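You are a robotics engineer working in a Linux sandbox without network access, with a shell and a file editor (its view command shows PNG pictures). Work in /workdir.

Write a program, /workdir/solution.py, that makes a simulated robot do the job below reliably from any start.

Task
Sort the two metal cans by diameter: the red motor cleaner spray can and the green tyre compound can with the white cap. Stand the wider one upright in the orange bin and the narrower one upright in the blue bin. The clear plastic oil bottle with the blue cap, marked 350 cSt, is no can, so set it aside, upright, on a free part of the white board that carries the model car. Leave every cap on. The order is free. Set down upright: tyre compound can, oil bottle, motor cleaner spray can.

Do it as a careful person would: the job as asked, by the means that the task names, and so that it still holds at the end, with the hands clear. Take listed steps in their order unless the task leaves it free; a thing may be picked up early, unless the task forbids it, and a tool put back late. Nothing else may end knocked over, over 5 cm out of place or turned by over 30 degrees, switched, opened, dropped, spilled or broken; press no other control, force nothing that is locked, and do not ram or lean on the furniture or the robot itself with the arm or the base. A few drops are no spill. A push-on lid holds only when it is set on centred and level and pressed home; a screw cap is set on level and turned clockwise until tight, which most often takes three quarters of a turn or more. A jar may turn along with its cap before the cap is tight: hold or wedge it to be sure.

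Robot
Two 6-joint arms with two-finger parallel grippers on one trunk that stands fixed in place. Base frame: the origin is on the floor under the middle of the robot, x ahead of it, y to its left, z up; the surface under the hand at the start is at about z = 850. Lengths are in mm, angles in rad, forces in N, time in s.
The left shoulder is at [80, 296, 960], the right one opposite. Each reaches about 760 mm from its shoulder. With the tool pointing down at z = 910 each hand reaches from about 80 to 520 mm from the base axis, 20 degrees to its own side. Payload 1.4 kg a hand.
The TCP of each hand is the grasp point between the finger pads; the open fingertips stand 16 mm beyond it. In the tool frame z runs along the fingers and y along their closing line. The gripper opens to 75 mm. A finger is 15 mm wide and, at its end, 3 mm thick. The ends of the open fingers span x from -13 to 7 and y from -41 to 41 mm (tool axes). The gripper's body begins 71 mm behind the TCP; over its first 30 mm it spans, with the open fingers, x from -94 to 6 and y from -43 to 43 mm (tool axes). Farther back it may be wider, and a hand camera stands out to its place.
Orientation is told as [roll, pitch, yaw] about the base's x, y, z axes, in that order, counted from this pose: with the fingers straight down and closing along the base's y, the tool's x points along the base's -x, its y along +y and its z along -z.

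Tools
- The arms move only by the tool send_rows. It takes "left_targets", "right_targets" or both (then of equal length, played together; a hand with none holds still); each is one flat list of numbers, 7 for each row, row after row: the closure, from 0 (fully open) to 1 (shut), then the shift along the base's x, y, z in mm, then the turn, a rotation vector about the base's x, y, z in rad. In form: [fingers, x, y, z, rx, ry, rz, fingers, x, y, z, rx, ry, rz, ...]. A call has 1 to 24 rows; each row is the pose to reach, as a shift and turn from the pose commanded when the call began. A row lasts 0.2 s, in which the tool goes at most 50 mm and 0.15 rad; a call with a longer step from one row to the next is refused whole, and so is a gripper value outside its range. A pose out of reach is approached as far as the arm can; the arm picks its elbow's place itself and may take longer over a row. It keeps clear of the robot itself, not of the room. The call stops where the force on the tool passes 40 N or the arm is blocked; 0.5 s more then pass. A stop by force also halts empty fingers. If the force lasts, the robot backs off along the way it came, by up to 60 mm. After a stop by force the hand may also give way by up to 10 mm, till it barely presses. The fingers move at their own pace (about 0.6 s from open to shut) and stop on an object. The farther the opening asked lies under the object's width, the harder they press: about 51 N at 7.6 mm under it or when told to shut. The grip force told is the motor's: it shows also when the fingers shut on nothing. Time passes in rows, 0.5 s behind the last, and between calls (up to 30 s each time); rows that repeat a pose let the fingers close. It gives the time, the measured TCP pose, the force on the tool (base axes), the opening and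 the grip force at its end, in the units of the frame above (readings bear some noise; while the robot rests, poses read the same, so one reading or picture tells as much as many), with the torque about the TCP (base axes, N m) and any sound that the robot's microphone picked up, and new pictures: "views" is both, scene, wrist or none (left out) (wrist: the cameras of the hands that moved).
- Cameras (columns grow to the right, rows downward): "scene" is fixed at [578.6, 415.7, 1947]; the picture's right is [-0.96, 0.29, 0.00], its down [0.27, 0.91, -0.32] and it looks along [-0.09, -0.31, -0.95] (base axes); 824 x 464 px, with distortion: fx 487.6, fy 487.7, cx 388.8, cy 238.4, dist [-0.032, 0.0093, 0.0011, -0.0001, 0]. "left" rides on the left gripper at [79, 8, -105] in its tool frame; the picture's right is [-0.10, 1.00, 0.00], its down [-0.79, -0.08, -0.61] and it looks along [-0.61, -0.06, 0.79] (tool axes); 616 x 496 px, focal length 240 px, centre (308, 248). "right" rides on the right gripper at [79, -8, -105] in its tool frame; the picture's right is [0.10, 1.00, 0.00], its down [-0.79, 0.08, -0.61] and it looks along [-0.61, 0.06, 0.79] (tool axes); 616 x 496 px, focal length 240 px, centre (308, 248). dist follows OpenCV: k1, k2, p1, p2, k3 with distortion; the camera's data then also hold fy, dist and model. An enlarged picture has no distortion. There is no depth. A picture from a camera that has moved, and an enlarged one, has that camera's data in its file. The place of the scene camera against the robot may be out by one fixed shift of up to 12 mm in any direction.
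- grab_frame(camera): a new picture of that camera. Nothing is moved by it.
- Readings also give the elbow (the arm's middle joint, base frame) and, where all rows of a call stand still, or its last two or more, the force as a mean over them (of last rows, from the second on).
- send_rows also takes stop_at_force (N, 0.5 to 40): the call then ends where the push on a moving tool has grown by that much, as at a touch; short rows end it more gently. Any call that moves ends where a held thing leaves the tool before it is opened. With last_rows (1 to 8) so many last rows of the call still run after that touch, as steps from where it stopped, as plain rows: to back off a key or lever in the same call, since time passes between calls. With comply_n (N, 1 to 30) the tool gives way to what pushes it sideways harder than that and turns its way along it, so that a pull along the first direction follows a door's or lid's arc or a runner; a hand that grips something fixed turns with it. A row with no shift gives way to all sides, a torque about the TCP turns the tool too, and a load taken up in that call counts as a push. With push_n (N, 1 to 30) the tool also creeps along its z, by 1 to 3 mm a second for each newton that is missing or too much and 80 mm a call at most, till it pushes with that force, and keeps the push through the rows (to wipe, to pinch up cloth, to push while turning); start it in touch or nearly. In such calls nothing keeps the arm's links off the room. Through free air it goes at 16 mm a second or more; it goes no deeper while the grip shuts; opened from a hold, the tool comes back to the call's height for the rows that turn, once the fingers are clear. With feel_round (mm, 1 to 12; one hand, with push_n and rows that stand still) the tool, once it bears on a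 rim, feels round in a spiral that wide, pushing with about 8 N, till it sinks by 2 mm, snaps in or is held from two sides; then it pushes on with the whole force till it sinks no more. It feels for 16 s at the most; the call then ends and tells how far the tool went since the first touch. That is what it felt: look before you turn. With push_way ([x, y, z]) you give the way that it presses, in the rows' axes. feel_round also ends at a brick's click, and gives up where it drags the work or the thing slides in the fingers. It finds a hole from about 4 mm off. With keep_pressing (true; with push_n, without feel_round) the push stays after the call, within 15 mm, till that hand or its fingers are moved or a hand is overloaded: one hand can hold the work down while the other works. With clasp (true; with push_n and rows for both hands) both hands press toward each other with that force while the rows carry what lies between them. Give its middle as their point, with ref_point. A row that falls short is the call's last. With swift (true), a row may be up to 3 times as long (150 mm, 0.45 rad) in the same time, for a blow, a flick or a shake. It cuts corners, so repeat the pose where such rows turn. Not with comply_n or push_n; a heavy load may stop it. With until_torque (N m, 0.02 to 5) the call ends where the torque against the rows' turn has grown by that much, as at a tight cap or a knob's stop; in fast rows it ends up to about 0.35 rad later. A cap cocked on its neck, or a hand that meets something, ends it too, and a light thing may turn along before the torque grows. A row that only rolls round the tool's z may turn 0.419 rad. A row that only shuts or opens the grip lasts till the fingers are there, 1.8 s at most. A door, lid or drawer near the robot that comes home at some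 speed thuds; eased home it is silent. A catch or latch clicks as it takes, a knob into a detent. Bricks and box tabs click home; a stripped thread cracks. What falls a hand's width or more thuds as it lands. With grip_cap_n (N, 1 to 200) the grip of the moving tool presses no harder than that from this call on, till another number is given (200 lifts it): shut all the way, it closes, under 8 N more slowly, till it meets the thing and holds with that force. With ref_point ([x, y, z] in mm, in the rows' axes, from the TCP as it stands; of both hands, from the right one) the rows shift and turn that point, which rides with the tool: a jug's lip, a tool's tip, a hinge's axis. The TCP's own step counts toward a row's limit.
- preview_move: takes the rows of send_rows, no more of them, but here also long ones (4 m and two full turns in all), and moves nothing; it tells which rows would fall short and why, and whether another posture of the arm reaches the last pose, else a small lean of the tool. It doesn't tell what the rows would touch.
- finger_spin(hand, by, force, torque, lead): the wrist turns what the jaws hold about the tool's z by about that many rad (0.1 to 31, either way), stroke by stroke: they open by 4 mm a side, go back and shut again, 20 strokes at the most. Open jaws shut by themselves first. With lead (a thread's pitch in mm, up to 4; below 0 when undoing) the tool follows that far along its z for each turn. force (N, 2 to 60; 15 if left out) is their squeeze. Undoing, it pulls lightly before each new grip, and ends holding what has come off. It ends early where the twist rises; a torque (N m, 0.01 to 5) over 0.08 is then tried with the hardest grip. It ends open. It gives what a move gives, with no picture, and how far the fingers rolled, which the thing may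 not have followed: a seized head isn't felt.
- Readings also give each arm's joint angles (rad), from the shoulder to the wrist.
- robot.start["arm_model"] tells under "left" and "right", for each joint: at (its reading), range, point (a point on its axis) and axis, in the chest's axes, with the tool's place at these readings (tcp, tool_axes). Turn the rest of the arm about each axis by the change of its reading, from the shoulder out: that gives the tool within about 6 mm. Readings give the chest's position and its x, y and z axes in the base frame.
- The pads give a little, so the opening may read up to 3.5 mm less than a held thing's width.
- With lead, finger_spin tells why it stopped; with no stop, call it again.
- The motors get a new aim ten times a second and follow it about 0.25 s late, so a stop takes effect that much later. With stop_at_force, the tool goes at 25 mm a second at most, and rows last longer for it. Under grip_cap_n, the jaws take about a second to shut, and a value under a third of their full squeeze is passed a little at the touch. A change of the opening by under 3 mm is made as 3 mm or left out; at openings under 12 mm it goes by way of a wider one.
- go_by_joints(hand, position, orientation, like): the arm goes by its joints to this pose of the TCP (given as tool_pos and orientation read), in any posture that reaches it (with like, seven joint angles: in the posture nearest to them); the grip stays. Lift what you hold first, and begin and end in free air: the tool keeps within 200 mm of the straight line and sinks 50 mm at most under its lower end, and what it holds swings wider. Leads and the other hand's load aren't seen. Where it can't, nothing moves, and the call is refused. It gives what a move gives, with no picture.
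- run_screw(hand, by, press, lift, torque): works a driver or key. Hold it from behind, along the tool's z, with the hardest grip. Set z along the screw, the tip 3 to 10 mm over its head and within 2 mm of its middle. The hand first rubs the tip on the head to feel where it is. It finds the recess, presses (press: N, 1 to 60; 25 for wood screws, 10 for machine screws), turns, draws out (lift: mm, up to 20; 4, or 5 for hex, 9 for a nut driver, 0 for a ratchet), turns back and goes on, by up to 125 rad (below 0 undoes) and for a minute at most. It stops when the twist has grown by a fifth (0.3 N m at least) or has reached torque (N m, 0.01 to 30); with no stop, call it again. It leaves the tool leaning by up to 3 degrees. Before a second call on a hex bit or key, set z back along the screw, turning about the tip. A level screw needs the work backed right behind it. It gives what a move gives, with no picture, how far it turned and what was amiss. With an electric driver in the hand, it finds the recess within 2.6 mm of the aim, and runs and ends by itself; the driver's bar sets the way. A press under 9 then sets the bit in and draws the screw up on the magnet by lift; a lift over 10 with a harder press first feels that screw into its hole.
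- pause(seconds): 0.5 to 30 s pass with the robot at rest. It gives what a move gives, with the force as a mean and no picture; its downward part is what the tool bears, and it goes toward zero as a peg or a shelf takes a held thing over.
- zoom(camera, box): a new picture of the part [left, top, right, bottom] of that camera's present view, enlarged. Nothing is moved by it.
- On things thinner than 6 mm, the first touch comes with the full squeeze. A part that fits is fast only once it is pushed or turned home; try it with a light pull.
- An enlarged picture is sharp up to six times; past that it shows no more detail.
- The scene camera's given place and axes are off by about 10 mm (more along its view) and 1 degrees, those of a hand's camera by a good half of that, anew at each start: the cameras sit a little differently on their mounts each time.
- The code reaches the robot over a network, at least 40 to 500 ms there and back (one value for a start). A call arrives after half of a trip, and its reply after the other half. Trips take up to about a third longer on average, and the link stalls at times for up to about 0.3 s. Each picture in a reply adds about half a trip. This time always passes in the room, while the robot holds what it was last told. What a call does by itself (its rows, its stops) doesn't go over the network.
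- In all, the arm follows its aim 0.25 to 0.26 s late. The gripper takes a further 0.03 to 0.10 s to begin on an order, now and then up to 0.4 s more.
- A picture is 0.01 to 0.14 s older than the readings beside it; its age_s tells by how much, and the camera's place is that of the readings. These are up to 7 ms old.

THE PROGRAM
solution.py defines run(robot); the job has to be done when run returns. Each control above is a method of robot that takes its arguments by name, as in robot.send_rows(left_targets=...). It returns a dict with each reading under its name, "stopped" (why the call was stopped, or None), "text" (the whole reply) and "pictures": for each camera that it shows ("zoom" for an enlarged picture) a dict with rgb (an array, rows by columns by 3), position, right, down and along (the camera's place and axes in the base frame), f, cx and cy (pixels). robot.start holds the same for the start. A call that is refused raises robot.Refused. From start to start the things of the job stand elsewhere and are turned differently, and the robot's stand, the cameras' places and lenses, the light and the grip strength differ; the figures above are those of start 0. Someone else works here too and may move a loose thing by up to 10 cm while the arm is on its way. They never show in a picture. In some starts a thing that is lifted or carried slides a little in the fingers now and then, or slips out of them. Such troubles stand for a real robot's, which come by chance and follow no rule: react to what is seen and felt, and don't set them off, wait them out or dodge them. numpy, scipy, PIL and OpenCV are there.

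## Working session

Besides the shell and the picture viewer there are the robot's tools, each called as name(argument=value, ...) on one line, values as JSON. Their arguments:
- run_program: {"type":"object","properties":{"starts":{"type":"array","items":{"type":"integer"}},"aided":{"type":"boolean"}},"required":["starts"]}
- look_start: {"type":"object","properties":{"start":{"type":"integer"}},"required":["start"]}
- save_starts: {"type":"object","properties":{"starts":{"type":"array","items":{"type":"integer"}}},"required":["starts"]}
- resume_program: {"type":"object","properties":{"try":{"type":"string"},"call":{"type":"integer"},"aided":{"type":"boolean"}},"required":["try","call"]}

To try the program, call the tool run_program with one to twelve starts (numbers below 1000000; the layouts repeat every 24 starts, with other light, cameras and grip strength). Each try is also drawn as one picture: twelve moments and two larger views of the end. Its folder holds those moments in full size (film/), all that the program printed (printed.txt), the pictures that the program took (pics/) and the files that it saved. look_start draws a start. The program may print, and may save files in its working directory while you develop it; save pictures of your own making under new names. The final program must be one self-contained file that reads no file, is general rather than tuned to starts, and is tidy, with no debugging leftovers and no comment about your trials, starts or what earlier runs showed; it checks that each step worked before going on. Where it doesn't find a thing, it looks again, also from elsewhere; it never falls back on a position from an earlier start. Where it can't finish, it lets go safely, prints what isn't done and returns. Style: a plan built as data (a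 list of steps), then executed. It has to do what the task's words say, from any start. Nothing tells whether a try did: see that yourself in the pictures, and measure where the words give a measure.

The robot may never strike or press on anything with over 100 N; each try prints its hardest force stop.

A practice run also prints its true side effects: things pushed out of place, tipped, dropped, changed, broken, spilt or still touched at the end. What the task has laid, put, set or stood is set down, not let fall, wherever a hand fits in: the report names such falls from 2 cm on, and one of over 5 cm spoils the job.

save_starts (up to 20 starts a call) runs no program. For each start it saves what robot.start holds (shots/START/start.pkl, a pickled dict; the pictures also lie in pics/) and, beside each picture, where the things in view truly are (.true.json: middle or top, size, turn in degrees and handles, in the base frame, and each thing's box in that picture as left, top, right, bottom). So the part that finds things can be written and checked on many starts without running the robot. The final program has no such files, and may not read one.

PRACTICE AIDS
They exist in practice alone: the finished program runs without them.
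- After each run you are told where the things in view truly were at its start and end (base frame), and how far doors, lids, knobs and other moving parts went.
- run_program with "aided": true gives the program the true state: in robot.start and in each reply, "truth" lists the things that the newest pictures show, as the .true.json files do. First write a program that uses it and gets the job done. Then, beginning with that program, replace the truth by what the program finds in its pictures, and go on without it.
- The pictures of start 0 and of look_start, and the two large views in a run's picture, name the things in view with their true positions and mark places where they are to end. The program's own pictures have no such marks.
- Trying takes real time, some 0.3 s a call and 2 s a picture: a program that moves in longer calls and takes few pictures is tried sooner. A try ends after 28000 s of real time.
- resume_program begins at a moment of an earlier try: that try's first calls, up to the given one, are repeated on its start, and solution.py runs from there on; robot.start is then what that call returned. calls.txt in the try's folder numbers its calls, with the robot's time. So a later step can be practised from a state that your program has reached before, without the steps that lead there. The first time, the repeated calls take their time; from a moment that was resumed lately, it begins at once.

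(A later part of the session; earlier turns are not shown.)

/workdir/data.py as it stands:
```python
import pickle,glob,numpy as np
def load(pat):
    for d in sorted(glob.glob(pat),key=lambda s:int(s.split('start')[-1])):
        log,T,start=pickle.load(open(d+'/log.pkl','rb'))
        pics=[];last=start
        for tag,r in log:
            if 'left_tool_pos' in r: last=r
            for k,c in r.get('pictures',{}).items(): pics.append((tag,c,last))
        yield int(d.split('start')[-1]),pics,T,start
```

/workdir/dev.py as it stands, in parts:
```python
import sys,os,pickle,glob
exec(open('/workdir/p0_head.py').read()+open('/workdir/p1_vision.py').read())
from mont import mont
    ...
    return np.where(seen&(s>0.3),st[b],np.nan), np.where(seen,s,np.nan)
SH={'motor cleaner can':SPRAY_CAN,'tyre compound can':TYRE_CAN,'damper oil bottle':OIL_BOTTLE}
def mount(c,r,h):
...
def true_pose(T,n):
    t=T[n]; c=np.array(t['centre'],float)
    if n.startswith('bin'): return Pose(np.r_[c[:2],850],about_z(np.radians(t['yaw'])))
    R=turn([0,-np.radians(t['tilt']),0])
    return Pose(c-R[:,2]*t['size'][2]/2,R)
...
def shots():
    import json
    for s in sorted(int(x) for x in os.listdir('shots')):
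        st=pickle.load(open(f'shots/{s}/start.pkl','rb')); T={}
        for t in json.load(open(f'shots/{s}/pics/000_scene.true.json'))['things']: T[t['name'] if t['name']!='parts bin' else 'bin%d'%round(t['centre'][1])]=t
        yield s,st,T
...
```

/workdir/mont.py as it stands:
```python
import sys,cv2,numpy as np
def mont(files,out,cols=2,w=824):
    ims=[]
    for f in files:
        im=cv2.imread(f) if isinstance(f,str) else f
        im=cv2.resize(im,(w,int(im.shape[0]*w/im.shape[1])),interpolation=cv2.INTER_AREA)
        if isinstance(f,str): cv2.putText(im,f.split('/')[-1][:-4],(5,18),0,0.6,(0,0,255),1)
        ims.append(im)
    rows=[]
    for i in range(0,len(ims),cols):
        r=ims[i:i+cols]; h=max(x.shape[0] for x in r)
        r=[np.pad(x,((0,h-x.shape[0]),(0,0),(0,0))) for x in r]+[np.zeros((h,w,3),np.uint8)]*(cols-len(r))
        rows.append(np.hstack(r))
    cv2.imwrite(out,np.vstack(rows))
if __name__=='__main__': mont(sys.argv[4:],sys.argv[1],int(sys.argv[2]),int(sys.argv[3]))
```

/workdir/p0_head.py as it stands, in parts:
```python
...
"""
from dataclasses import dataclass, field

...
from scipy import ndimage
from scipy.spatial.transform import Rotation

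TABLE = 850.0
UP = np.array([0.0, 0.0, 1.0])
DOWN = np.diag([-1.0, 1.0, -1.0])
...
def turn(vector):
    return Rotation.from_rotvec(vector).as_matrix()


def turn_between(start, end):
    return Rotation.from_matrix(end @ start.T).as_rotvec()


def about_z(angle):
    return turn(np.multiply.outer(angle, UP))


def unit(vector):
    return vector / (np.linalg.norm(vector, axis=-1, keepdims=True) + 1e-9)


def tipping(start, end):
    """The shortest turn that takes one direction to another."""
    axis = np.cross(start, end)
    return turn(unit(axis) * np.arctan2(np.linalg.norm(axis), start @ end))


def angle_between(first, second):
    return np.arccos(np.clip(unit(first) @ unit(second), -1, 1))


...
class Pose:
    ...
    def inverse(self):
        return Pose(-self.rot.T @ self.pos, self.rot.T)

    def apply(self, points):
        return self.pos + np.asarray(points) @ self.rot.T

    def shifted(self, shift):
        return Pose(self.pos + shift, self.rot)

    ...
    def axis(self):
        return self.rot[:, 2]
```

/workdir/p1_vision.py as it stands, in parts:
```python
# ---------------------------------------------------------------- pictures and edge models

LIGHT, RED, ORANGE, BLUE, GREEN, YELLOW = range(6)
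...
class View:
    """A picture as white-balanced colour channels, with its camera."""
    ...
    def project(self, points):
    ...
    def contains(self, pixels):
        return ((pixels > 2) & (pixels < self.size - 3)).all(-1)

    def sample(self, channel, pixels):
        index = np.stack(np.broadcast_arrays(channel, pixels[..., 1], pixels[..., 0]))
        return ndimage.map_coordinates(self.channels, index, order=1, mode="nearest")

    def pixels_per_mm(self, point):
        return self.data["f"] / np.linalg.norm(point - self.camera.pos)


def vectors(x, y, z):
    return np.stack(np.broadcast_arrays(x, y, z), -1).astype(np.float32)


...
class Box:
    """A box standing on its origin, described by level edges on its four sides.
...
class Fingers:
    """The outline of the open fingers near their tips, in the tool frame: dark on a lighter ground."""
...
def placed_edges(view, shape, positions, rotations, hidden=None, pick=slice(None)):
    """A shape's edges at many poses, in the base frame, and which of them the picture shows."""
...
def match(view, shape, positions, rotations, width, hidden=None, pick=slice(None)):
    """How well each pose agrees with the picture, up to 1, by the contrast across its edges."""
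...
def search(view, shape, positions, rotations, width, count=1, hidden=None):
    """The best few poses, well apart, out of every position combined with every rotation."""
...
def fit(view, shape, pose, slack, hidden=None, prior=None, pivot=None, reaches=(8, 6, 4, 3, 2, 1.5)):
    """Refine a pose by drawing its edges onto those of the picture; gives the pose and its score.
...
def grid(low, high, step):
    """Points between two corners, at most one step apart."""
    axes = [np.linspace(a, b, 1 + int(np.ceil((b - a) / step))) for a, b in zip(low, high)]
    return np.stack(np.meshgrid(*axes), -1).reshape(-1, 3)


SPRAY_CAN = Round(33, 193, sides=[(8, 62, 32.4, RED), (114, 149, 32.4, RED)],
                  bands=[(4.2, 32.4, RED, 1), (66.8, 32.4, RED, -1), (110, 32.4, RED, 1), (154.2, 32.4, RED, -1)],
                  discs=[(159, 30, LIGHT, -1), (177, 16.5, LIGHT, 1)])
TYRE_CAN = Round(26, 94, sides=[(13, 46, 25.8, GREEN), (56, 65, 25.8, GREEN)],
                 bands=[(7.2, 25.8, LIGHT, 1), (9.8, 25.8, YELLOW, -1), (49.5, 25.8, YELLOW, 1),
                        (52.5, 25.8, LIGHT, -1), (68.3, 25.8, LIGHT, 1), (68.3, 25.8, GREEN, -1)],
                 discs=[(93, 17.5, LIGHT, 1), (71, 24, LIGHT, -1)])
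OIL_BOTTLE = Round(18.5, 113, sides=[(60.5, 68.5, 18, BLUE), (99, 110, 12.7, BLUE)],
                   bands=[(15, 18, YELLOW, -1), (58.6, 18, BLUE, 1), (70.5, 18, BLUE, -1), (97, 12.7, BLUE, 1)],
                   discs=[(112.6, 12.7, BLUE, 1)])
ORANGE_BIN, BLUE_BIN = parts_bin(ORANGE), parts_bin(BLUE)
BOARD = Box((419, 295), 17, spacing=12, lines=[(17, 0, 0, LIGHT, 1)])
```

```bash
cd /workdir; python3 - <<'E'
s=open('p1_vision.py').read()
s=s.replace('''lines=[(17, 0, 0, LIGHT, 1)])
''','''lines=[(17, 0, 0, LIGHT, 1)])
CHEST_PLATE = Box((238, 853), 40, spacing=18, disc=(-86.6, 0, 44, 43.2),
                  lines=[(40, 0, -1, LIGHT, -1), (40, 0, 1, LIGHT, 1)])
CHEST_PLATE_POSE = Pose(np.array([49.3, 0.0, 834.0]))
FINGERS = Fingers()
''')
open('p1_vision.py','w').write(s)
E
cat > p2_arm.py <<'E'
# ---------------------------------------------------------------- reach and clearance

OPEN = 75.0
UPPER_ARM, FOREARM, FOREARM_BEND, WRIST_LINK = 264.0, 252.3, 0.24, 74.0
WRIST = np.array([-43.5, 0.0, -166.6])
SHOULDER_OUT, SHOULDER_HEIGHT = 20.0, 960.0
LOW_THINGS = TABLE + 58
WANTED_CLEARANCE = 25.0


class Setback(Exception):
    """A step did not work; the bench has to be looked at afresh."""


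def arm_base(side):
    return np.array([60.0, 300.0 * SIDE[side], 0.0])


def bearing(side, point):
    away = point - arm_base(side)
    return np.arctan2(away[1], away[0])


def aim(yaw, pitch):
    """The tool's axes with the fingers raised from straight down by pitch, toward yaw."""
    return about_z(yaw) @ turn([0, -pitch, 0]) @ DOWN


def reach_margin(side, positions, rotations):
    """How far the joints stay from their limits at each tool pose; below 0 is out of reach."""
    wrist = positions + rotations @ WRIST - arm_base(side)
    out = unit(wrist * [1, 1, 0])
    across = np.cross(UP, out)
    along = rotations[..., 2]
    sway = np.arcsin(np.clip((along * across).sum(-1), -1, 1))
    pitch = np.arctan2((along * out).sum(-1), along[..., 2]) % (2 * np.pi)
    roll = np.arctan2(-(rotations[..., 0] * across).sum(-1), (rotations[..., 1] * across).sum(-1))
    ahead = (wrist * out).sum(-1) - SHOULDER_OUT - WRIST_LINK * np.sin(pitch)
    above = wrist[..., 2] - SHOULDER_HEIGHT - WRIST_LINK * np.cos(pitch)
    span = np.hypot(ahead, above)
    upper = np.arctan2(ahead, above) - np.arccos(
        np.clip((UPPER_ARM ** 2 + span ** 2 - FOREARM ** 2) / (2 * UPPER_ARM * span), -1, 1))
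    fore = np.arctan2(ahead - UPPER_ARM * np.sin(upper), above - UPPER_ARM * np.cos(upper))
    return np.min([(UPPER_ARM + FOREARM - 4 - span) / 100, (span - 120) / 100, upper + 1.45,
                   1.48 - np.abs(pitch - fore - FOREARM_BEND), 1.48 - np.abs(sway), 2.0 - np.abs(roll)], axis=0)


def within_reach(side, pose):
    """The pose, drawn in toward its arm's base as far as it takes to reach it with ease."""
    inward = unit((arm_base(side) - pose.pos) * [1, 1, 0])
    positions = pose.pos + np.arange(0, 250, 5)[:, None] * inward
    good = reach_margin(side, positions, np.broadcast_to(pose.rot, (len(positions), 3, 3))) > 0.1
    return Pose(positions[good.argmax()], pose.rot)


def sweep(path):
    """Closely spaced positions and rotations along a path of poses."""
    positions, rotations = [], []
    for start, end in zip(path, path[1:]):
        shift, rotation = end.pos - start.pos, turn_between(start.rot, end.rot)
        share = np.linspace(0, 1, 2 + int(max(np.linalg.norm(shift) / 14, np.linalg.norm(rotation) / 0.1)))[:, None]
        positions.append(start.pos + share * shift)
        rotations.append(turn(share * rotation) @ start.rot)
    return np.concatenate(positions), np.concatenate(rotations)


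def hand_balls(gap):
    """The hand as balls (x, y, z, radius, may go low) in the tool frame."""
    finger = [(2, 2, 11, 4), (-8, 2, 11, 4), (1, 3, -3, 5), (-16, 3, -5, 5), (-2, 7, -22, 8), (-28, 6, -24, 8),
              (-5, 11, -46, 13), (-35, 10, -48, 13), (-62, 6, -48, 10), (-85, 6, -60, 10)]
    balls = [(x, s * (gap / 2 + y), z, r, 1) for x, y, z, r in finger for s in (-1, 1)]
    balls += [(x, y, -84, 18, 0) for x in (-10, -45, -80) for y in (-30, 0, 30)]
    balls += [(-44, 0, z, r, 0) for z, r in ((-120, 35), (-165, 35), (-205, 42), (-245, 45))]
    balls += [(-100, 0, -166, 35, 0), (20, 0, -110, 8, 0), (50, 0, -110, 8, 0), (85, 0, -113, 19, 0)]
    return np.array(balls, float)


def load_balls(shape, held):
    """A held thing's skin as small balls in the tool frame."""
    angle, z = np.meshgrid(np.arange(10) * np.pi / 5, np.linspace(0, shape.height - 25, 5))
    points = held.apply(vectors(shape.radius * np.cos(angle), shape.radius * np.sin(angle), z).reshape(-1, 3))
    return np.column_stack([points, np.ones(len(points)), np.zeros(len(points))])


def clearance(side, path, balls, pillars, low=LOW_THINGS):
    """The least gap between the balls on a path and the pillars (x, y, radius, top), or -100 out of reach.

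    Whatever may not go low also has to stay above the level of small, unmapped things.
    """
    positions, rotations = sweep(path)
    if reach_margin(side, positions, rotations).min() < 0:
        return -100.0
    centres = positions[:, None] + balls[:, :3] @ rotations.transpose(0, 2, 1)
    bottoms = centres[..., 2] - balls[:, 3]
    gap = min(WANTED_CLEARANCE, (bottoms - np.where(balls[:, 4] > 0, -np.inf, low)).min())
    near = bottoms < pillars[:, 3].max() + WANTED_CLEARANCE
    centres, radii = centres[near], np.broadcast_to(balls[:, 3], near.shape)[near]
    for top in np.unique(pillars[:, 3]):
        group, close = pillars[pillars[:, 3] == top], centres[:, 2] - radii < top + WANTED_CLEARANCE
        if close.any():
            beside = (cdist(centres[close, :2], group[:, :2]) - group[:, 2]).min(1)
            above = centres[close, 2] - top
            apart = np.where((beside > 0) & (above > 0), np.hypot(beside, above), np.maximum(beside, above))
            gap = min(gap, (apart - radii[close]).min())
    return gap


def route(side, start, goal, balls, pillars):
    """The lowest clear way from start to goal, as waypoints, and its clearance.

    It rises, crosses, if need be on a curve nearer to the robot, and comes down.
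    """
    best = ([goal], -np.inf)
    floor = max(start.pos[2], goal.pos[2])
    for height in np.arange(floor, max(floor + 1, 1260), 25):
        up, over = (within_reach(side, Pose(np.r_[end.pos[:2], height], end.rot)) for end in (start, goal))
        middle = Pose((up.pos + over.pos) / 2, turn(turn_between(up.rot, over.rot) / 2) @ up.rot)
        inward = unit((arm_base(side) - middle.pos) * [1, 1, 0])
        for detour in ([], [middle.shifted(70 * inward)], [middle.shifted(-70 * inward)]):
            path = [up, *detour, over, goal]
            gap = clearance(side, [start] + path, balls, pillars)
            if gap > best[1] + 2:
                best = (path, gap)
            if gap > WANTED_CLEARANCE - 3:
                return best
    return best


def behind_capsule(eye, points, start, end, radius):
    """Which points a rod of this radius hides from the eye."""
    rays, rod, offset = points - eye, end - start, start - eye
    rr, rd, dd = (rays * rays).sum(-1), rays @ rod, rod @ rod
    along_rod = np.clip((rd * (rays @ offset) - rr * (offset @ rod)) / (rr * dd - rd * rd + 1e-9), 0, 1)
    nearest = offset + along_rod[..., None] * rod
    along_ray = np.clip((nearest * rays).sum(-1) / rr, 0, 1)
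    return np.linalg.norm(nearest - along_ray[..., None] * rays, axis=-1) < radius


# ---------------------------------------------------------------- the hands


class Hand:
    """One arm. Poses are true poses: the motors' reading, corrected by what the camera has seen."""

    def __init__(self, robot, side, readings):
        self.robot, self.side, self.readings = robot, side, readings
        self.error = Pose(np.zeros(3))
        self.mount = Pose(np.zeros(3))
        self.closure = 0.0
        self.load = None
        self.held = None
        base = arm_base(side)
        self.rest = Pose(base + [110, 240 * SIDE[side], 1130], aim(1.14 * SIDE[side], 0.7))

    def read(self, readings=None):
        readings = readings or self.readings
        rot = Rotation.from_euler("xyz", readings[self.side + "_orientation"]).as_matrix() @ DOWN
        return Pose(np.array(readings[self.side + "_tool_pos"], float), rot)

    @property
    def pose(self):
        return self.read() @ self.error

    @property
    def gap(self):
        return self.readings[self.side + "_finger_gap"]

    def balls(self):
        balls = hand_balls(self.gap)
        return np.vstack([balls, load_balls(self.load.shape, self.held)]) if self.load else balls

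    def send(self, rows, **options):
        targets = [float(value) for row in rows for value in (self.closure, *row)]
        reply = self.robot.send_rows(**{self.side + "_targets": targets}, views="none", **options)
        self.readings.update(reply)
        trace("send", self, reply)
        return reply["stopped"]

    def go(self, target, step=35.0, **options):
        """One straight, eased move; gives the reason if it was stopped."""
        start, end = self.read(), target @ self.error.inverse()
        change = np.r_[end.pos - start.pos, turn_between(start.rot, end.rot)]
        count = int(np.ceil(max(np.linalg.norm(change[:3]) / step, np.linalg.norm(change[3:]) / (step / 320), 1)))
        shares = np.cumsum([0.5] + [1.0] * (count - 1) + [0.5]) / count
        for first in range(0, len(shares), 24):
            done = shares[first - 1] if first else 0
            stopped = self.send(np.outer(shares[first:first + 24] - done, change), **options)
            if stopped:
                return stopped
        return None

    def move(self, target, step=35.0, tolerance=10.0):
        """Go to a pose and make up for the joints' friction."""
        for _ in range(3):
            stopped = self.go(target, step)
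            if stopped:
                raise Setback(f"the {self.side} arm was stopped: {stopped}")
            if self.load and self.gap < 8:
                raise Setback(f"the {self.load.name} is no longer in the hand")
            if np.linalg.norm(self.pose.pos - target.pos) < tolerance:
                break

    def follow(self, path, step=35.0):
        for waypoint in path:
            if np.linalg.norm(self.pose.pos - waypoint.pos) > 5 or angle_between(self.pose.axis, waypoint.axis) > 0.03:
                self.move(waypoint, step)

    def set_gap(self, gap, **options):
        self.closure = float(np.clip(1 - gap / OPEN, 0, 1))
        self.send(np.zeros((4, 6)), **options)

    def view(self):
        reply = self.robot.grab_frame(camera=self.side)
        self.readings.update(reply)
        return View(reply["pictures"][self.side], self.pose @ self.mount @ self.read().inverse())

    def calibrate(self):
        """Find how the camera really sits on the hand from where it sees the open fingers."""
        tries = []
        for reply in (self.robot.grab_frame(camera=self.side), self.robot.start):
            view, tool = View(reply["pictures"][self.side]), self.read(reply)
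            guess, = search(view, FINGERS, tool.pos + grid([-18] * 3, [18] * 3, 3), tool.rot, 2)
            seen, score = fit(view, FINGERS, guess, [8] * 3 + [0.01] * 3, prior=tool, reaches=(4, 3, 2, 1.5))
            tries.append((score, seen.inverse() @ tool))
        score, mount = max(tries, key=lambda found: found[0])
        trace("mount", self.side, [t[0] for t in tries], [t[1].pos for t in tries])
        if score > 0.5:
            self.mount = mount

    def hides(self, eye, points):
        """Which points lie behind the fingers or the load, seen from the eye."""
        tool = self.pose.inverse()
        start, ends = tool.apply(eye), tool.apply(points)
        hidden = np.zeros(points.shape[:-1], bool)
        for y in np.outer([-1, 1], [self.gap / 2 + 2, self.gap / 2 + 8]).ravel():
            share = (y - start[1]) / (ends[..., 1] - start[1] + 1e-6)
            x, z = (start[i] + share * (ends[..., i] - start[i]) for i in (0, 2))
            hidden |= (share > 0) & (share < 1) & (z < 19) & (x < 10) & (x > z - 35)
        return hidden

    def trust(self, seen, actual):
        """Correct the hand's pose so that something seen at one pose comes to lie at its actual one."""
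        self.error = self.read().inverse() @ actual @ seen.inverse() @ self.pose


E
cat > p3_bench.py <<'E'
# ---------------------------------------------------------------- the bench

WORK_AREA = ([285, -640, TABLE], [720, 640, TABLE])
CAR_TOP = TABLE + 85
SCENE_SCORE, HAND_SCORE = 0.33, 0.35


@dataclass(eq=False)
class Thing:
    name: str
    shape: object
    grip_height: float = 0.0
    grip_force: float = 200.0
    pose: Pose = None
    diameter: float = 0.0
    goal: "Thing" = None

    def pillars(self, pose=None):
        """The room that it takes up, as upright pillars (x, y, radius, top)."""
        pose, shape = pose or self.pose, self.shape
        if isinstance(shape, Box):
            points = pose.apply(shape.rows[shape.rows[:, 2] == shape.height, :3])[:, :2]
            return np.unique(np.column_stack([points, np.tile([1, TABLE + shape.height], (len(points), 1))]), axis=0)
        points = pose.apply(np.outer(np.linspace(0, shape.height, 9), UP))
        top = points[:, 2].max() + shape.radius * np.hypot(*pose.axis[:2])
        return np.column_stack([points[:, :2], np.tile([shape.radius, top], (9, 1))])

    def hides(self, eye, points, pose=None):
        pose, shape = pose or self.pose, self.shape
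        ends = pose.apply(np.outer([0.4 * shape.radius, shape.height - shape.radius], UP))
        return behind_capsule(eye, points, *ends, shape.radius + 3)


class Bench:
    """What stands where, as the scene camera shows it."""

    def __init__(self, robot):
        self.robot = robot
        self.spray_can = Thing("motor cleaner spray can", SPRAY_CAN, grip_height=122)
        self.tyre_can = Thing("tyre compound can", TYRE_CAN, grip_height=54)
        self.bottle = Thing("oil bottle", OIL_BOTTLE, grip_height=62)
        self.orange_bin, self.blue_bin = Thing("orange bin", ORANGE_BIN), Thing("blue bin", BLUE_BIN)
        self.board = Thing("white board", BOARD)
        self.items = [self.spray_can, self.tyre_can, self.bottle]
        self.bins = [self.orange_bin, self.blue_bin]
        self.correction = None
        self.overview = None
        self.spots, self.clutter = np.zeros((0, 3)), np.zeros((0, 4))

    def pillars(self, without=(), poses=None):
        """Everything in the way, some things left out and some at other poses."""
        things = [thing for thing in self.items + self.bins if thing.pose and thing not in without]
        return np.vstack([self.clutter] + [thing.pillars((poses or {}).get(thing)) for thing in things])

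    def take_overview(self):
        picture = self.robot.grab_frame(camera="scene")["pictures"]["scene"]
        if self.correction is None:
            view, plate = View(picture), CHEST_PLATE_POSE
            guess, = search(view, CHEST_PLATE, plate.pos + grid([-80, -80, 0], [80, 80, 0], 4), plate.rot, 6)
            seen, score = fit(view, CHEST_PLATE, guess, [9, 9, 14] + [0.017] * 3, prior=plate,
                              pivot=view.camera.pos, reaches=(20, 15, 10, 8, 6, 4, 3))
            trace("plate", score, seen.pos - plate.pos)
            if score > SCENE_SCORE:
                self.correction = plate @ seen.inverse()
        self.overview = View(picture, self.correction)

    def close_up(self, point, extent):
        """An enlarged view of what lies within this extent of a point."""
        view = self.overview
        half = max(38, extent * view.pixels_per_mm(point))
        centre = np.clip(view.project(point), 10, view.size - 10)
        box = np.r_[np.maximum(centre - half, 0), np.minimum(centre + half, view.size)]
        reply = self.robot.zoom(camera="scene", box=[int(value) for value in box])
        return View(reply["pictures"]["zoom"], self.correction)

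    def hidden_for(self, thing, view):
        """A test for points that the other containers hide."""
        others = [item for item in self.items if item.pose and item is not thing]
        return lambda points: np.any([np.zeros(points.shape[:-1], bool)]
                                     + [item.hides(view.camera.pos, points) for item in others], axis=0)

    def inspect(self, thing, guess):
        """Fit a thing near a guessed pose in an enlarged view; gives the pose, its score and the view."""
        shape = thing.shape
        view = self.close_up(guess.apply(shape.height / 2 * UP), shape.radius + 55)
        if isinstance(shape, Box):
            hidden, slack = self.hidden_for(thing, view), [10, 10, 1, 0.01, 0.01, 0.2]
            turns = about_z(np.linspace(-0.15, 0.15, 5)) @ guess.rot
        else:
            hidden, slack, turns = None, [10, 10, 1, 0.035, 0.035, 0], np.eye(3)
        guess, = search(view, shape, guess.pos + grid([-20, -20, 0], [20, 20, 0], 2), turns, 2.5, hidden=hidden)
        pose, score = fit(view, shape, guess, slack, hidden, reaches=(4, 3, 2, 1.5))
        trace("inspect", thing.name, pose.pos, pose.axis, score)
        return pose, score, view

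    def guesses(self, thing):
        """Where a thing may be: where it was, then the best matches in the overview."""
        if thing.pose:
            yield thing.pose
        if isinstance(thing.shape, Box):
            positions, turns, width = grid(*WORK_AREA, 7), about_z(np.arange(16) * np.pi / 16), 6
        else:
            positions, turns, width = grid(*WORK_AREA, 3), np.eye(3), 3
            for other in self.items:
                if other is not thing and other.pose:
                    positions = positions[np.linalg.norm(positions - other.pose.pos, axis=1) > 35]
        yield from search(self.overview, thing.shape, positions, turns, width, count=5)

    def find(self, thing):
        best = (None, SCENE_SCORE, None)
        for guess in self.guesses(thing):
            found = self.inspect(thing, guess)
            best = max(best, found, key=lambda result: result[1])
            if best[1] > 0.47:
                break
        thing.pose, _, view = best
        if thing.pose and thing in self.items and not thing.diameter:
            thing.diameter = self.measure(thing, view)

    @staticmethod
    def measure(thing, view):
        """A standing container's diameter, from how large it appears."""
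        scales = np.linspace(0.8, 1.25, 46)
        top = thing.pose.apply(thing.shape.height * 0.85 * UP)
        positions = thing.pose.pos + np.outer(1 / scales - 1, top - view.camera.pos)
        scores = match(view, thing.shape, positions, np.tile(thing.pose.rot, (len(scales), 1, 1)), 1.0)
        return 2 * thing.shape.radius * scales[scores.argmax()]

    def map_board(self):
        """Find the board, what stands on it, and the free spots for the bottle."""
        view = self.overview
        positions = grid([620, -450, TABLE], [950, 450, TABLE], 8)
        guess, = search(view, BOARD, positions, about_z(np.linspace(-0.3, 0.3, 11)), 8)
        view = self.close_up(guess.apply([-70, 0, 17]), 230)
        pose, score = fit(view, BOARD, guess, [15, 15, 1, 0.005, 0.005, 0.1], reaches=(12, 8, 6, 4, 3))
        trace("board", pose.pos, score)
        if score < SCENE_SCORE:
            return
        self.board.pose = pose
        cell = 3.0
        x, y = np.meshgrid(*(np.arange(-half + 4, half - 3, cell) for half in BOARD.half), indexing="ij")
        points = pose.apply(vectors(x, y, BOARD.height))
        pixels = view.project(points)
        light, shown = view.sample(LIGHT, pixels), view.contains(pixels)
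        coloured = np.max([view.sample(channel, pixels) for channel in (RED, BLUE, YELLOW)], axis=0) > 0.2
        free = shown & ~coloured & (light > 0.68 * np.percentile(light[shown], 85))
        taken = ndimage.binary_opening(~free, np.ones((2, 2)))
        if self.bottle.pose:
            taken &= ~self.bottle.hides(view.camera.pos, points)
        self.clutter = np.array([(*point[:2], 4, CAR_TOP) for point in points[::2, ::2][taken[::2, ::2]]]).reshape(-1, 4)
        room = ndimage.distance_transform_edt(np.pad(~taken, 1))[1:-1, 1:-1] * cell
        peaks = (room > 30) & (room >= np.minimum(ndimage.maximum_filter(room, (1, 15)), 42))
        spots = []
        for index in np.argsort(points[peaks][:, 0] - 2 * np.minimum(room[peaks], 42)):
            if all(np.linalg.norm(points[peaks][index] - spot) > 22 for spot in spots):
                spots.append(points[peaks][index])
        self.spots = np.array(spots[:10]).reshape(-1, 3)
        trace("spots", self.spots)

    def survey(self):
        self.take_overview()
        for thing in self.items + self.bins:
            self.find(thing)
        self.map_board()

    def assign_goals(self):
        """The wider can goes to the orange bin, the narrower to the blue one, the bottle to the board."""
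        self.bottle.goal = self.board
        cans = sorted((self.spray_can, self.tyre_can), key=lambda can: can.diameter or 2 * can.shape.radius)
        cans[0].goal, cans[1].goal = self.blue_bin, self.orange_bin

    def is_done(self, item):
        if not (item.pose and item.goal.pose) or angle_between(item.pose.axis, UP) > 0.15:
            return False
        offset = np.abs(item.goal.pose.inverse().apply(item.pose.pos)[:2])
        return bool((offset < item.goal.shape.half - item.shape.radius + (0 if item is self.bottle else 6)).all())


E
cat > p4_plan.py <<'E'
# ---------------------------------------------------------------- choosing how to do each job

STAND_OFF = 100.0
BIN_FLOOR = 3.0


@dataclass
class Move:
    """How one container is taken to its place."""

    side: str
    held: Pose
    grasp: Pose
    target: Pose
    cost: float


def backed(pose, distance):
    return pose.shifted(-distance * pose.axis)


def jaw_opening(item):
    return min(OPEN, 2 * item.shape.radius + 26)


def release_opening(item):
    return min(OPEN, 2 * item.shape.radius + 14)


def penalty(gap):
    return (WANTED_CLEARANCE - gap) ** 2 / 40 + (1000 if gap < -2 else 0)


def cheapest(options, extra_cost, bound=np.inf):
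    """The (cost, option) that is lowest once extra_cost(option), which is never negative, is added."""
    best = (bound, None)
    for cost, option in sorted(options, key=lambda pair: pair[0]):
        if cost >= best[0]:
            break
        best = min(best, (cost + extra_cost(option), option), key=lambda pair: pair[0])
    return best


def hover_height(item):
    """How high a thing's foot is carried up to its place."""
    return LOW_THINGS + 30


def hover(side, item, target, held):
    """The tool's pose a little short of the place, from where the camera sees both."""
    tool = target @ held.inverse()
    back = unit(tool.axis * [-1, -1, 0])
    return within_reach(side, tool.shifted(45 * back + (hover_height(item) - target.pos[2]) * UP))


def plan_grasp(side, item, pitch, pillars):
    """The best (cost, tool pose) for gripping a standing container with the fingers at this pitch."""
    def extra_cost(grasp):
        path = [backed(grasp, STAND_OFF), grasp, within_reach(side, grasp.shifted(50 * UP))]
        gap = clearance(side, path, hand_balls(jaw_opening(item)), pillars, LOW_THINGS - 10)
        return penalty(gap) + 100 * max(0.0, 0.15 - reach_margin(side, grasp.pos, grasp.rot))

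    point, lean = item.pose.apply(item.grip_height * UP), tipping(UP, item.pose.axis)
    options = [(5 * abs(swing), Pose(point, lean @ aim(bearing(side, point) + swing, pitch)))
               for swing in np.arange(-0.8, 0.81, 0.2)]
    return cheapest(options, extra_cost)


def plan_target(side, bench, item, held, pillars):
    """The best (cost, pose of the container) for setting it down when it is held like this."""
    def extra_cost(target):
        tool = target @ held.inverse()
        path = [hover(side, item, target, held), tool.shifted(20 * UP), tool, backed(tool, 80)]
        gap = clearance(side, path, hand_balls(release_opening(item)), pillars, LOW_THINGS - 10)
        return penalty(gap) + 100 * max(0.0, 0.15 - reach_margin(side, tool.pos, tool.rot))

    places = bench.spots if item.goal is bench.board else [item.goal.pose.pos + BIN_FLOOR * UP]
    options = [(5 * abs(swing) + 0.2 * rank, Pose(place, about_z(bearing(side, place) + swing - heading(held))))
               for rank, place in enumerate(places) for swing in np.arange(-0.8, 0.81, 0.2)]
    return cheapest(options, extra_cost)


def heading(held):
    """The way that the fingers point, seen from above in the held thing's own frame."""
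    forward = held.inverse().axis
    return np.arctan2(forward[1], forward[0])


def plan_move(bench, item, poses=None):
    """The best Move for a container, with the other things at these poses; None if there is none."""
    pillars = bench.pillars(without=[item], poses=poses)
    moves = []

    def extra_cost(option):
        side, pitch = option
        grasp_cost, grasp = plan_grasp(side, item, pitch, pillars)
        if grasp_cost >= 1000:
            return np.inf
        held = grasp.inverse() @ item.pose
        target_cost, target = plan_target(side, bench, item, held, pillars)
        moves.append((option, Move(side, held, grasp, target, grasp_cost + target_cost)))
        return grasp_cost + target_cost

    middle = (item.pose.pos[1] + item.goal.pose.pos[1]) / 2
    options = [(10 * abs(pitch - 0.65) + (3 if middle * SIDE[side] < 0 else 0), (side, pitch))
               for side in SIDE for pitch in (0.45, 0.55, 0.65, 0.75, 0.85, 0.95, 1.1)]
    _, best = cheapest(options, extra_cost, bound=1000)
    return dict(moves).get(best)


def choose_order(bench, items):
    """The order in which the containers are least in one another's way."""
    moves = {}

    def total(order):
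        cost, poses = 0.0, {}
        for rank, item in enumerate(order):
            key = (item, frozenset(poses))
            if key not in moves:
                moves[key] = plan_move(bench, item, poses)
            if moves[key] is None:
                cost += 1000 * (len(order) - rank)
                continue
            cost, poses = cost + moves[key].cost, {**poses, item: moves[key].target}
        return cost

    return min(permutations(items), key=total)


E
cat > p5_steps.py <<'E'
# ---------------------------------------------------------------- the steps

MOVED = 28.0
ROUNDS = 9


class Worker:
    """The robot at the bench. Each public method is a step that checks its own outcome."""

    def __init__(self, robot):
        readings = dict(robot.start)
        self.hands = {side: Hand(robot, side, readings) for side in SIDE}
        self.bench = Bench(robot)
        self.hand, self.move = None, None

    def _travel(self, hand, goal, step=35.0):
        pillars = self.bench.pillars(without=[hand.load])
        path, gap = route(hand.side, hand.pose, goal, hand.balls(), pillars)
        trace("route", [p.pos for p in path], gap)
        hand.follow(path, step)

    def _sight(self, thing, window, view=None):
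        """Look for a thing with the hand's camera and correct the hand's pose by it."""
        hand, shape = self.hand, thing.shape
        view = view or hand.view()
        behind_others = self.bench.hidden_for(hand.load or thing, view)

        def hidden(points):
            behind = hand.hides(view.camera.pos, points) | behind_others(points)
            if hand.load:
                behind |= hand.load.hides(view.camera.pos, points, hand.pose @ hand.held)
            return behind

        boxy = isinstance(shape, Box)
        positions = thing.pose.pos + grid([-window, -window, -12], [window, window, 12], 4)
        slack = [8, 8, 8, 0.04, 0.04, 0.04 if boxy else 0.015]
        found = [fit(view, shape, guess, slack, hidden, prior=thing.pose, pivot=hand.pose.apply(WRIST))
                 for guess in search(view, shape, positions, thing.pose.rot, 4 if boxy else 3, 2, hidden)]
        seen, score = max(found, key=lambda result: result[1])
        offset = np.linalg.norm((seen.pos - thing.pose.pos)[:2])
        trace("sight", thing, seen, score, view, hand)
        if score < HAND_SCORE or offset > max(MOVED, window * 0.8):
            return False
        hand.trust(seen, thing.pose)
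        return True

    def _check_load(self):
        """See how the load sits in the fingers now; gives the view."""
        hand = self.hand
        view, expected = hand.view(), hand.pose @ hand.held
        tool, grip = hand.pose, expected.apply(hand.load.grip_height * UP)
        shifts = grid([-12, 0, -45], [12, 0, 9], 3) @ np.array([unit(tool.axis * [1, 1, 0]), np.zeros(3), UP])
        found = []
        for swing in np.linspace(-0.3, 0.3, 7):
            lean = turn(swing * tool.rot[:, 1])
            positions = grip + lean @ (expected.pos - grip) + shifts
            scores = match(view, hand.load.shape, positions, np.tile(lean @ expected.rot, (len(shifts), 1, 1)), 2.5)
            found.append((scores.max() - 0.1 * abs(swing), Pose(positions[scores.argmax()], lean @ expected.rot)))
        guess = max(found, key=lambda result: result[0])[1]
        seen, score = fit(view, hand.load.shape, guess, [8, 8, 8, 0.08, 0.08, 0], pivot=grip, reaches=(4, 3, 2, 1.5))
        trace("load", hand.load, seen, score, view, hand)
        if score > HAND_SCORE:
            hand.held = tool.inverse() @ seen
        return view

    def unfold(self):
        """Raise both hands straight out from among the things and take them to the sides."""
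        for side, hand in self.hands.items():
            start = hand.pose
            hand.move(start.shifted([-6, 0, 100]), tolerance=25)
            hand.move(within_reach(side, Pose(np.r_[start.pos[:2] - [15, 0], 1090], aim(bearing(side, start.pos), 0.7))))
            hand.move(hand.rest)
            hand.calibrate()

    def survey(self):
        self.bench.survey()
        self.bench.assign_goals()

    def approach(self, item):
        self.move = plan_move(self.bench, item)
        if self.move is None:
            raise Setback(f"there is no clear way to take the {item.name}")
        trace("move", self.move)
        self.hand = hand = self.hands[self.move.side]
        hand.closure = 1 - jaw_opening(item) / OPEN
        self._travel(hand, backed(self.move.grasp, STAND_OFF + 30))
        if not self._sight(item, 50):
            raise Setback(f"the {item.name} is not where it was")

    def grasp(self, item):
        hand, grasp = self.hand, self.move.grasp
        for distance in (85, 50, 25, 0):
            target = backed(grasp, distance)
            for _ in range(3):
                hand.move(target, step=15, tolerance=6)
                if not self._sight(item, 12):
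                    raise Setback(f"the {item.name} is not where it was")
                miss = target.inverse().apply(hand.pose.pos)
                trace("miss", distance, miss)
                if abs(miss[1]) < 1.5 + distance / 25 and np.linalg.norm(miss) < 4 + distance / 8:
                    break
        hand.set_gap(0, grip_cap_n=item.grip_force)
        if abs(hand.gap + 1.5 - 2 * item.shape.radius) > 6:
            raise Setback(f"the fingers closed to {hand.gap:.0f} mm, not on the {item.name}")
        hand.load, hand.held = item, hand.pose.inverse() @ item.pose

    def lift(self, item):
        hand = self.hand
        self._check_load()
        upright = Pose(item.pose.pos + 25 * UP, tipping(item.pose.axis, UP) @ item.pose.rot)
        hand.move(upright @ hand.held.inverse(), step=12)
        self._check_load()

    def carry(self, item):
        hand, bench = self.hand, self.bench
        hand.move(within_reach(hand.side, hand.pose.shifted((hover_height(item) - (hand.pose @ hand.held).pos[2]) * UP)), step=20)
        for _ in range(4):
            _, self.move.target = plan_target(hand.side, bench, item, hand.held, bench.pillars(without=[item]))
            self._travel(hand, hover(hand.side, item, self.move.target, hand.held), step=22)
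            if self._sight(item.goal, 28, self._check_load()):
                return
            bench.take_overview()
            bench.find(item.goal)
        raise Setback(f"the {item.goal.name} is not where it was")

    def set_down(self, item):
        hand, target = self.hand, self.move.target
        for height in ((62, 20) if item.goal in self.bench.bins else (25,)):
            above = target.shifted(height * UP)
            for _ in range(3):
                hand.move(above @ hand.held.inverse(), step=15, tolerance=4)
                self._sight(item.goal, 8, self._check_load())
                miss = (hand.pose @ hand.held).pos - above.pos
                trace("miss", height, miss)
                if np.linalg.norm(miss[:2]) < 4:
                    break
        for _ in range(4):
            before = hand.pose.pos[2]
            drop = max((hand.pose @ hand.held).pos[2] - target.pos[2], 0) + 5
            stopped = hand.go(hand.pose.shifted(-drop * UP), step=4, stop_at_force=10)
            trace("touch", drop, before - hand.pose.pos[2], (hand.pose @ hand.held).pos - target.pos)
            if stopped or before - hand.pose.pos[2] < 2:
                break
        item.pose = Pose((hand.pose @ hand.held).pos, target.rot)
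        hand.load = None
        hand.set_gap(release_opening(item))

    def withdraw(self, item):
        hand = self.hand
        start = hand.pose
        hand.move(backed(start, 35), step=10)
        hand.move(backed(start, STAND_OFF), step=20)
        self._travel(hand, hand.rest)

    def confirm(self, item):
        self.survey()
        if not self.bench.is_done(item):
            raise Setback(f"the {item.name} does not stand in its place")

    def recover(self):
        """Let go safely and clear the view."""
        for hand in self.hands.values():
            if np.linalg.norm(hand.pose.pos - hand.rest.pos) < 30:
                continue
            hand.load = None
            hand.set_gap(OPEN)
            hand.go(within_reach(hand.side, backed(hand.pose, 80)), step=15)
            self._travel(hand, hand.rest)


def build_plan(bench):
    """The steps that remain, as (step, container) pairs."""
    ready = [item for item in bench.items if item.pose and item.goal.pose and not bench.is_done(item)]
    steps = ("approach", "grasp", "lift", "carry", "set_down", "withdraw", "confirm")
    return [(step, item) for item in choose_order(bench, ready) for step in steps]


def run(robot):
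    worker = Worker(robot)
    bench = worker.bench
    worker.unfold()
    worker.survey()
    for _ in range(ROUNDS):
        if all(bench.is_done(item) for item in bench.items):
            break
        try:
            for step, item in build_plan(bench):
                trace("step", step, item.name)
                getattr(worker, step)(item)
        except Setback as setback:
            print(f"Setback: {setback}.")
            worker.recover()
            worker.survey()
    for item in bench.items:
        print(f"{'Done' if bench.is_done(item) else 'NOT done'}: {item.name} ({item.diameter:.0f} mm) to the {item.goal.name}.")
E
cat > p9_trace.py <<'E'


_log = open("trace.txt", "w", buffering=1)
_n = [0]
np.set_printoptions(precision=2, suppress=True, linewidth=200)


def _draw(view, shape, pose, name):
    im = cv2.resize(view.data["rgb"][..., ::-1], None, fx=1.5, fy=1.5)
    P, _, _, seen = (x[0] for x in placed_edges(view, shape, pose.pos[None], pose.rot[None]))
    for q in (view.project(P[seen]) + 0.5) * 1.5:
        cv2.circle(im, (int(q[0]), int(q[1])), 1, (0, 255, 0), -1)
    _n[0] += 1
    cv2.imwrite(f"fit{_n[0]:03d}_{name}.jpg", im[:560, 100:824])
    return _n[0]


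def trace(kind, *a):
    r1 = lambda x: np.round(x, 1)
    if kind == "send":
        h, r = a
        extra = [l for l in r["text"].split("\n") if "sound" in l.lower() or "heard" in l.lower()]
        a = (h.side[0], r["time"], r1(h.pose.pos), "F", r[h.side + "_force"], "gap", h.gap, r[h.side + "_gripper_force"], r["stopped"] or "", *extra)
    elif kind == "sight":
        t, seen, sc, view, h = a
        n = _draw(view, t.shape, seen, "sight")
        e = h.read().inverse() @ t.pose @ seen.inverse() @ h.pose
        a = (n, t.name[:10], "off", r1(seen.pos - t.pose.pos), r1(np.degrees(turn_between(t.pose.rot, seen.rot))), "score", round(float(sc), 2), "err", r1(e.pos), r1(np.degrees(turn_between(np.eye(3), e.rot))))
    elif kind == "load":
        t, seen, sc, view, h = a
        n = _draw(view, t.shape, seen, "load")
        e = h.pose @ h.held
        a = (n, t.name[:10], "slid", r1(seen.pos - e.pos), r1(np.degrees(turn_between(e.rot, seen.rot))), "score", round(float(sc), 2))
    elif kind == "move":
        m = a[0]
        a = (m.side, "pitch", round(float(angle_between(m.grasp.axis, -UP)), 2), "grasp", r1(m.grasp.pos), "swing", round(float(np.arctan2(m.grasp.axis[1], m.grasp.axis[0]) - bearing(m.side, m.grasp.pos)), 2), "target", r1(m.target.pos), "cost", round(float(m.cost), 1))
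    elif kind == "route":
        a = (*[np.round(p) for p in a[0]], round(float(a[1])))
    elif kind == "spots":
        a = (np.round(a[0][:4, :2]).tolist(),)
    print(kind, *[round(float(x), 2) if isinstance(x, (float, np.floating)) else x for x in a], file=_log)
E
sed -i 's/^from dataclasses import dataclass, field/from dataclasses import dataclass, field\nfrom itertools import permutations/; s/^from scipy.spatial.transform/from scipy.spatial.distance import cdist\nfrom scipy.spatial.transform/' p0_head.py
cat > mk.sh <<'E'
#!/bin/bash
cd /workdir; cat p0_head.py p1_vision.py p2_arm.py p3_bench.py p4_plan.py p5_steps.py p9_trace.py > solution.py; python3 -m py_compile solution.py
E
chmod +x mk.sh; ./mk.sh
sed -i "2s/.*/exec(''.join(open('\/workdir\/'+f).read() for f in ('p0_head.py','p1_vision.py','p2_arm.py','p3_bench.py','p4_plan.py','p5_steps.py'))); trace=lambda *a:None/" dev.py
cat > t6.py <<'E'
from dev import *
import time
class Fake:
    def __init__(s,c): s.c=c; s.n=0
    def grab_frame(s,camera): return {'pictures':{'scene':s.c}}
    def zoom(s,camera,box):
        s.n+=1; c=s.c; k=3; l,t,r,b=box
        v=View(c); u,w=np.meshgrid(np.arange((r-l)*k),np.arange((b-t)*k))
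        z=dict(c,f=c['f']*k,cx=(c['cx']-l)*k,cy=(c['cy']-t)*k); z.pop('dist'); z.pop('fy')
        P=v.camera.apply(vectors((u+.5-z['cx'])/z['f'],(w+.5-z['cy'])/z['f'],1)*1000); q=v.project(P).astype(np.float32)
        z['rgb']=cv2.remap(c['rgb'],q[...,0],q[...,1],cv2.INTER_CUBIC); return {'pictures':{'zoom':z}}
if __name__=='__main__':
  for s,st,T in shots():
    t0=time.time(); f=Fake(st['pictures']['scene']); b=Bench(f); b.survey(); b.assign_goals(); t1=time.time()
    bins=sorted([k for k in T if k.startswith('bin')],key=lambda k:-T[k]['centre'][1])
    e=[None if t.pose is None else int(np.linalg.norm((t.pose.pos-true_pose(T,n).pos)[:2])) for t,n in zip(b.items+b.bins,list(SH)+bins)]
    out=[]
    if None not in e:
        poses={}
        for it in choose_order(b,b.items):
            m=plan_move(b,it,poses)
            if m: poses[it]=m.target; out.append('%s %s p%.2f c%.0f'%(it.name[:3],m.side[0],angle_between(m.grasp.axis,-UP),m.cost))
            else: out.append(it.name[:3]+' NONE')
    print(s,e,f.n,[int(i.diameter) for i in b.items],'%.0fs %.0fs'%(t1-t0,time.time()-t1),' | '.join(out))
E
python3 t6.py
```

```text
Still running in the background as job /tmp/bash_jobs.1000/f69fafd94cc3 (pid 1784).
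```

```bash
cat /tmp/bash_jobs.1000/f69fafd94cc3/stdout; cat /tmp/bash_jobs.1000/f69fafd94cc3/stderr; cat /tmp/bash_jobs.1000/f69fafd94cc3/rc; ps aux | grep python | head; cd /workdir; wc -l p*.py; ls
```

```text
agent     1829  0.0  0.0   4320  2688 ?        S    16:03   0:00 grep python
   68 p0_head.py
  255 p1_vision.py
  245 p2_arm.py
  178 p3_bench.py
  129 p4_plan.py
  195 p5_steps.py
   41 p9_trace.py
 1111 total
__pycache__
base.py
data.py
dev.py
kin.py
lst.py
mk.sh
mont.py
ov1.py
p0_head.py
p1_vision.py
p2_arm.py
p3_bench.py
p4_plan.py
p5_steps.py
p9_trace.py
pics
runs
shots
solution.py
start0
t1.py
t2.py
t3.py
t4.py
t5.py
t6.py
truecam.pkl
vcat: /tmp/bash_jobs.1000/f69fafd94cc3/rc: No such file or directory
```

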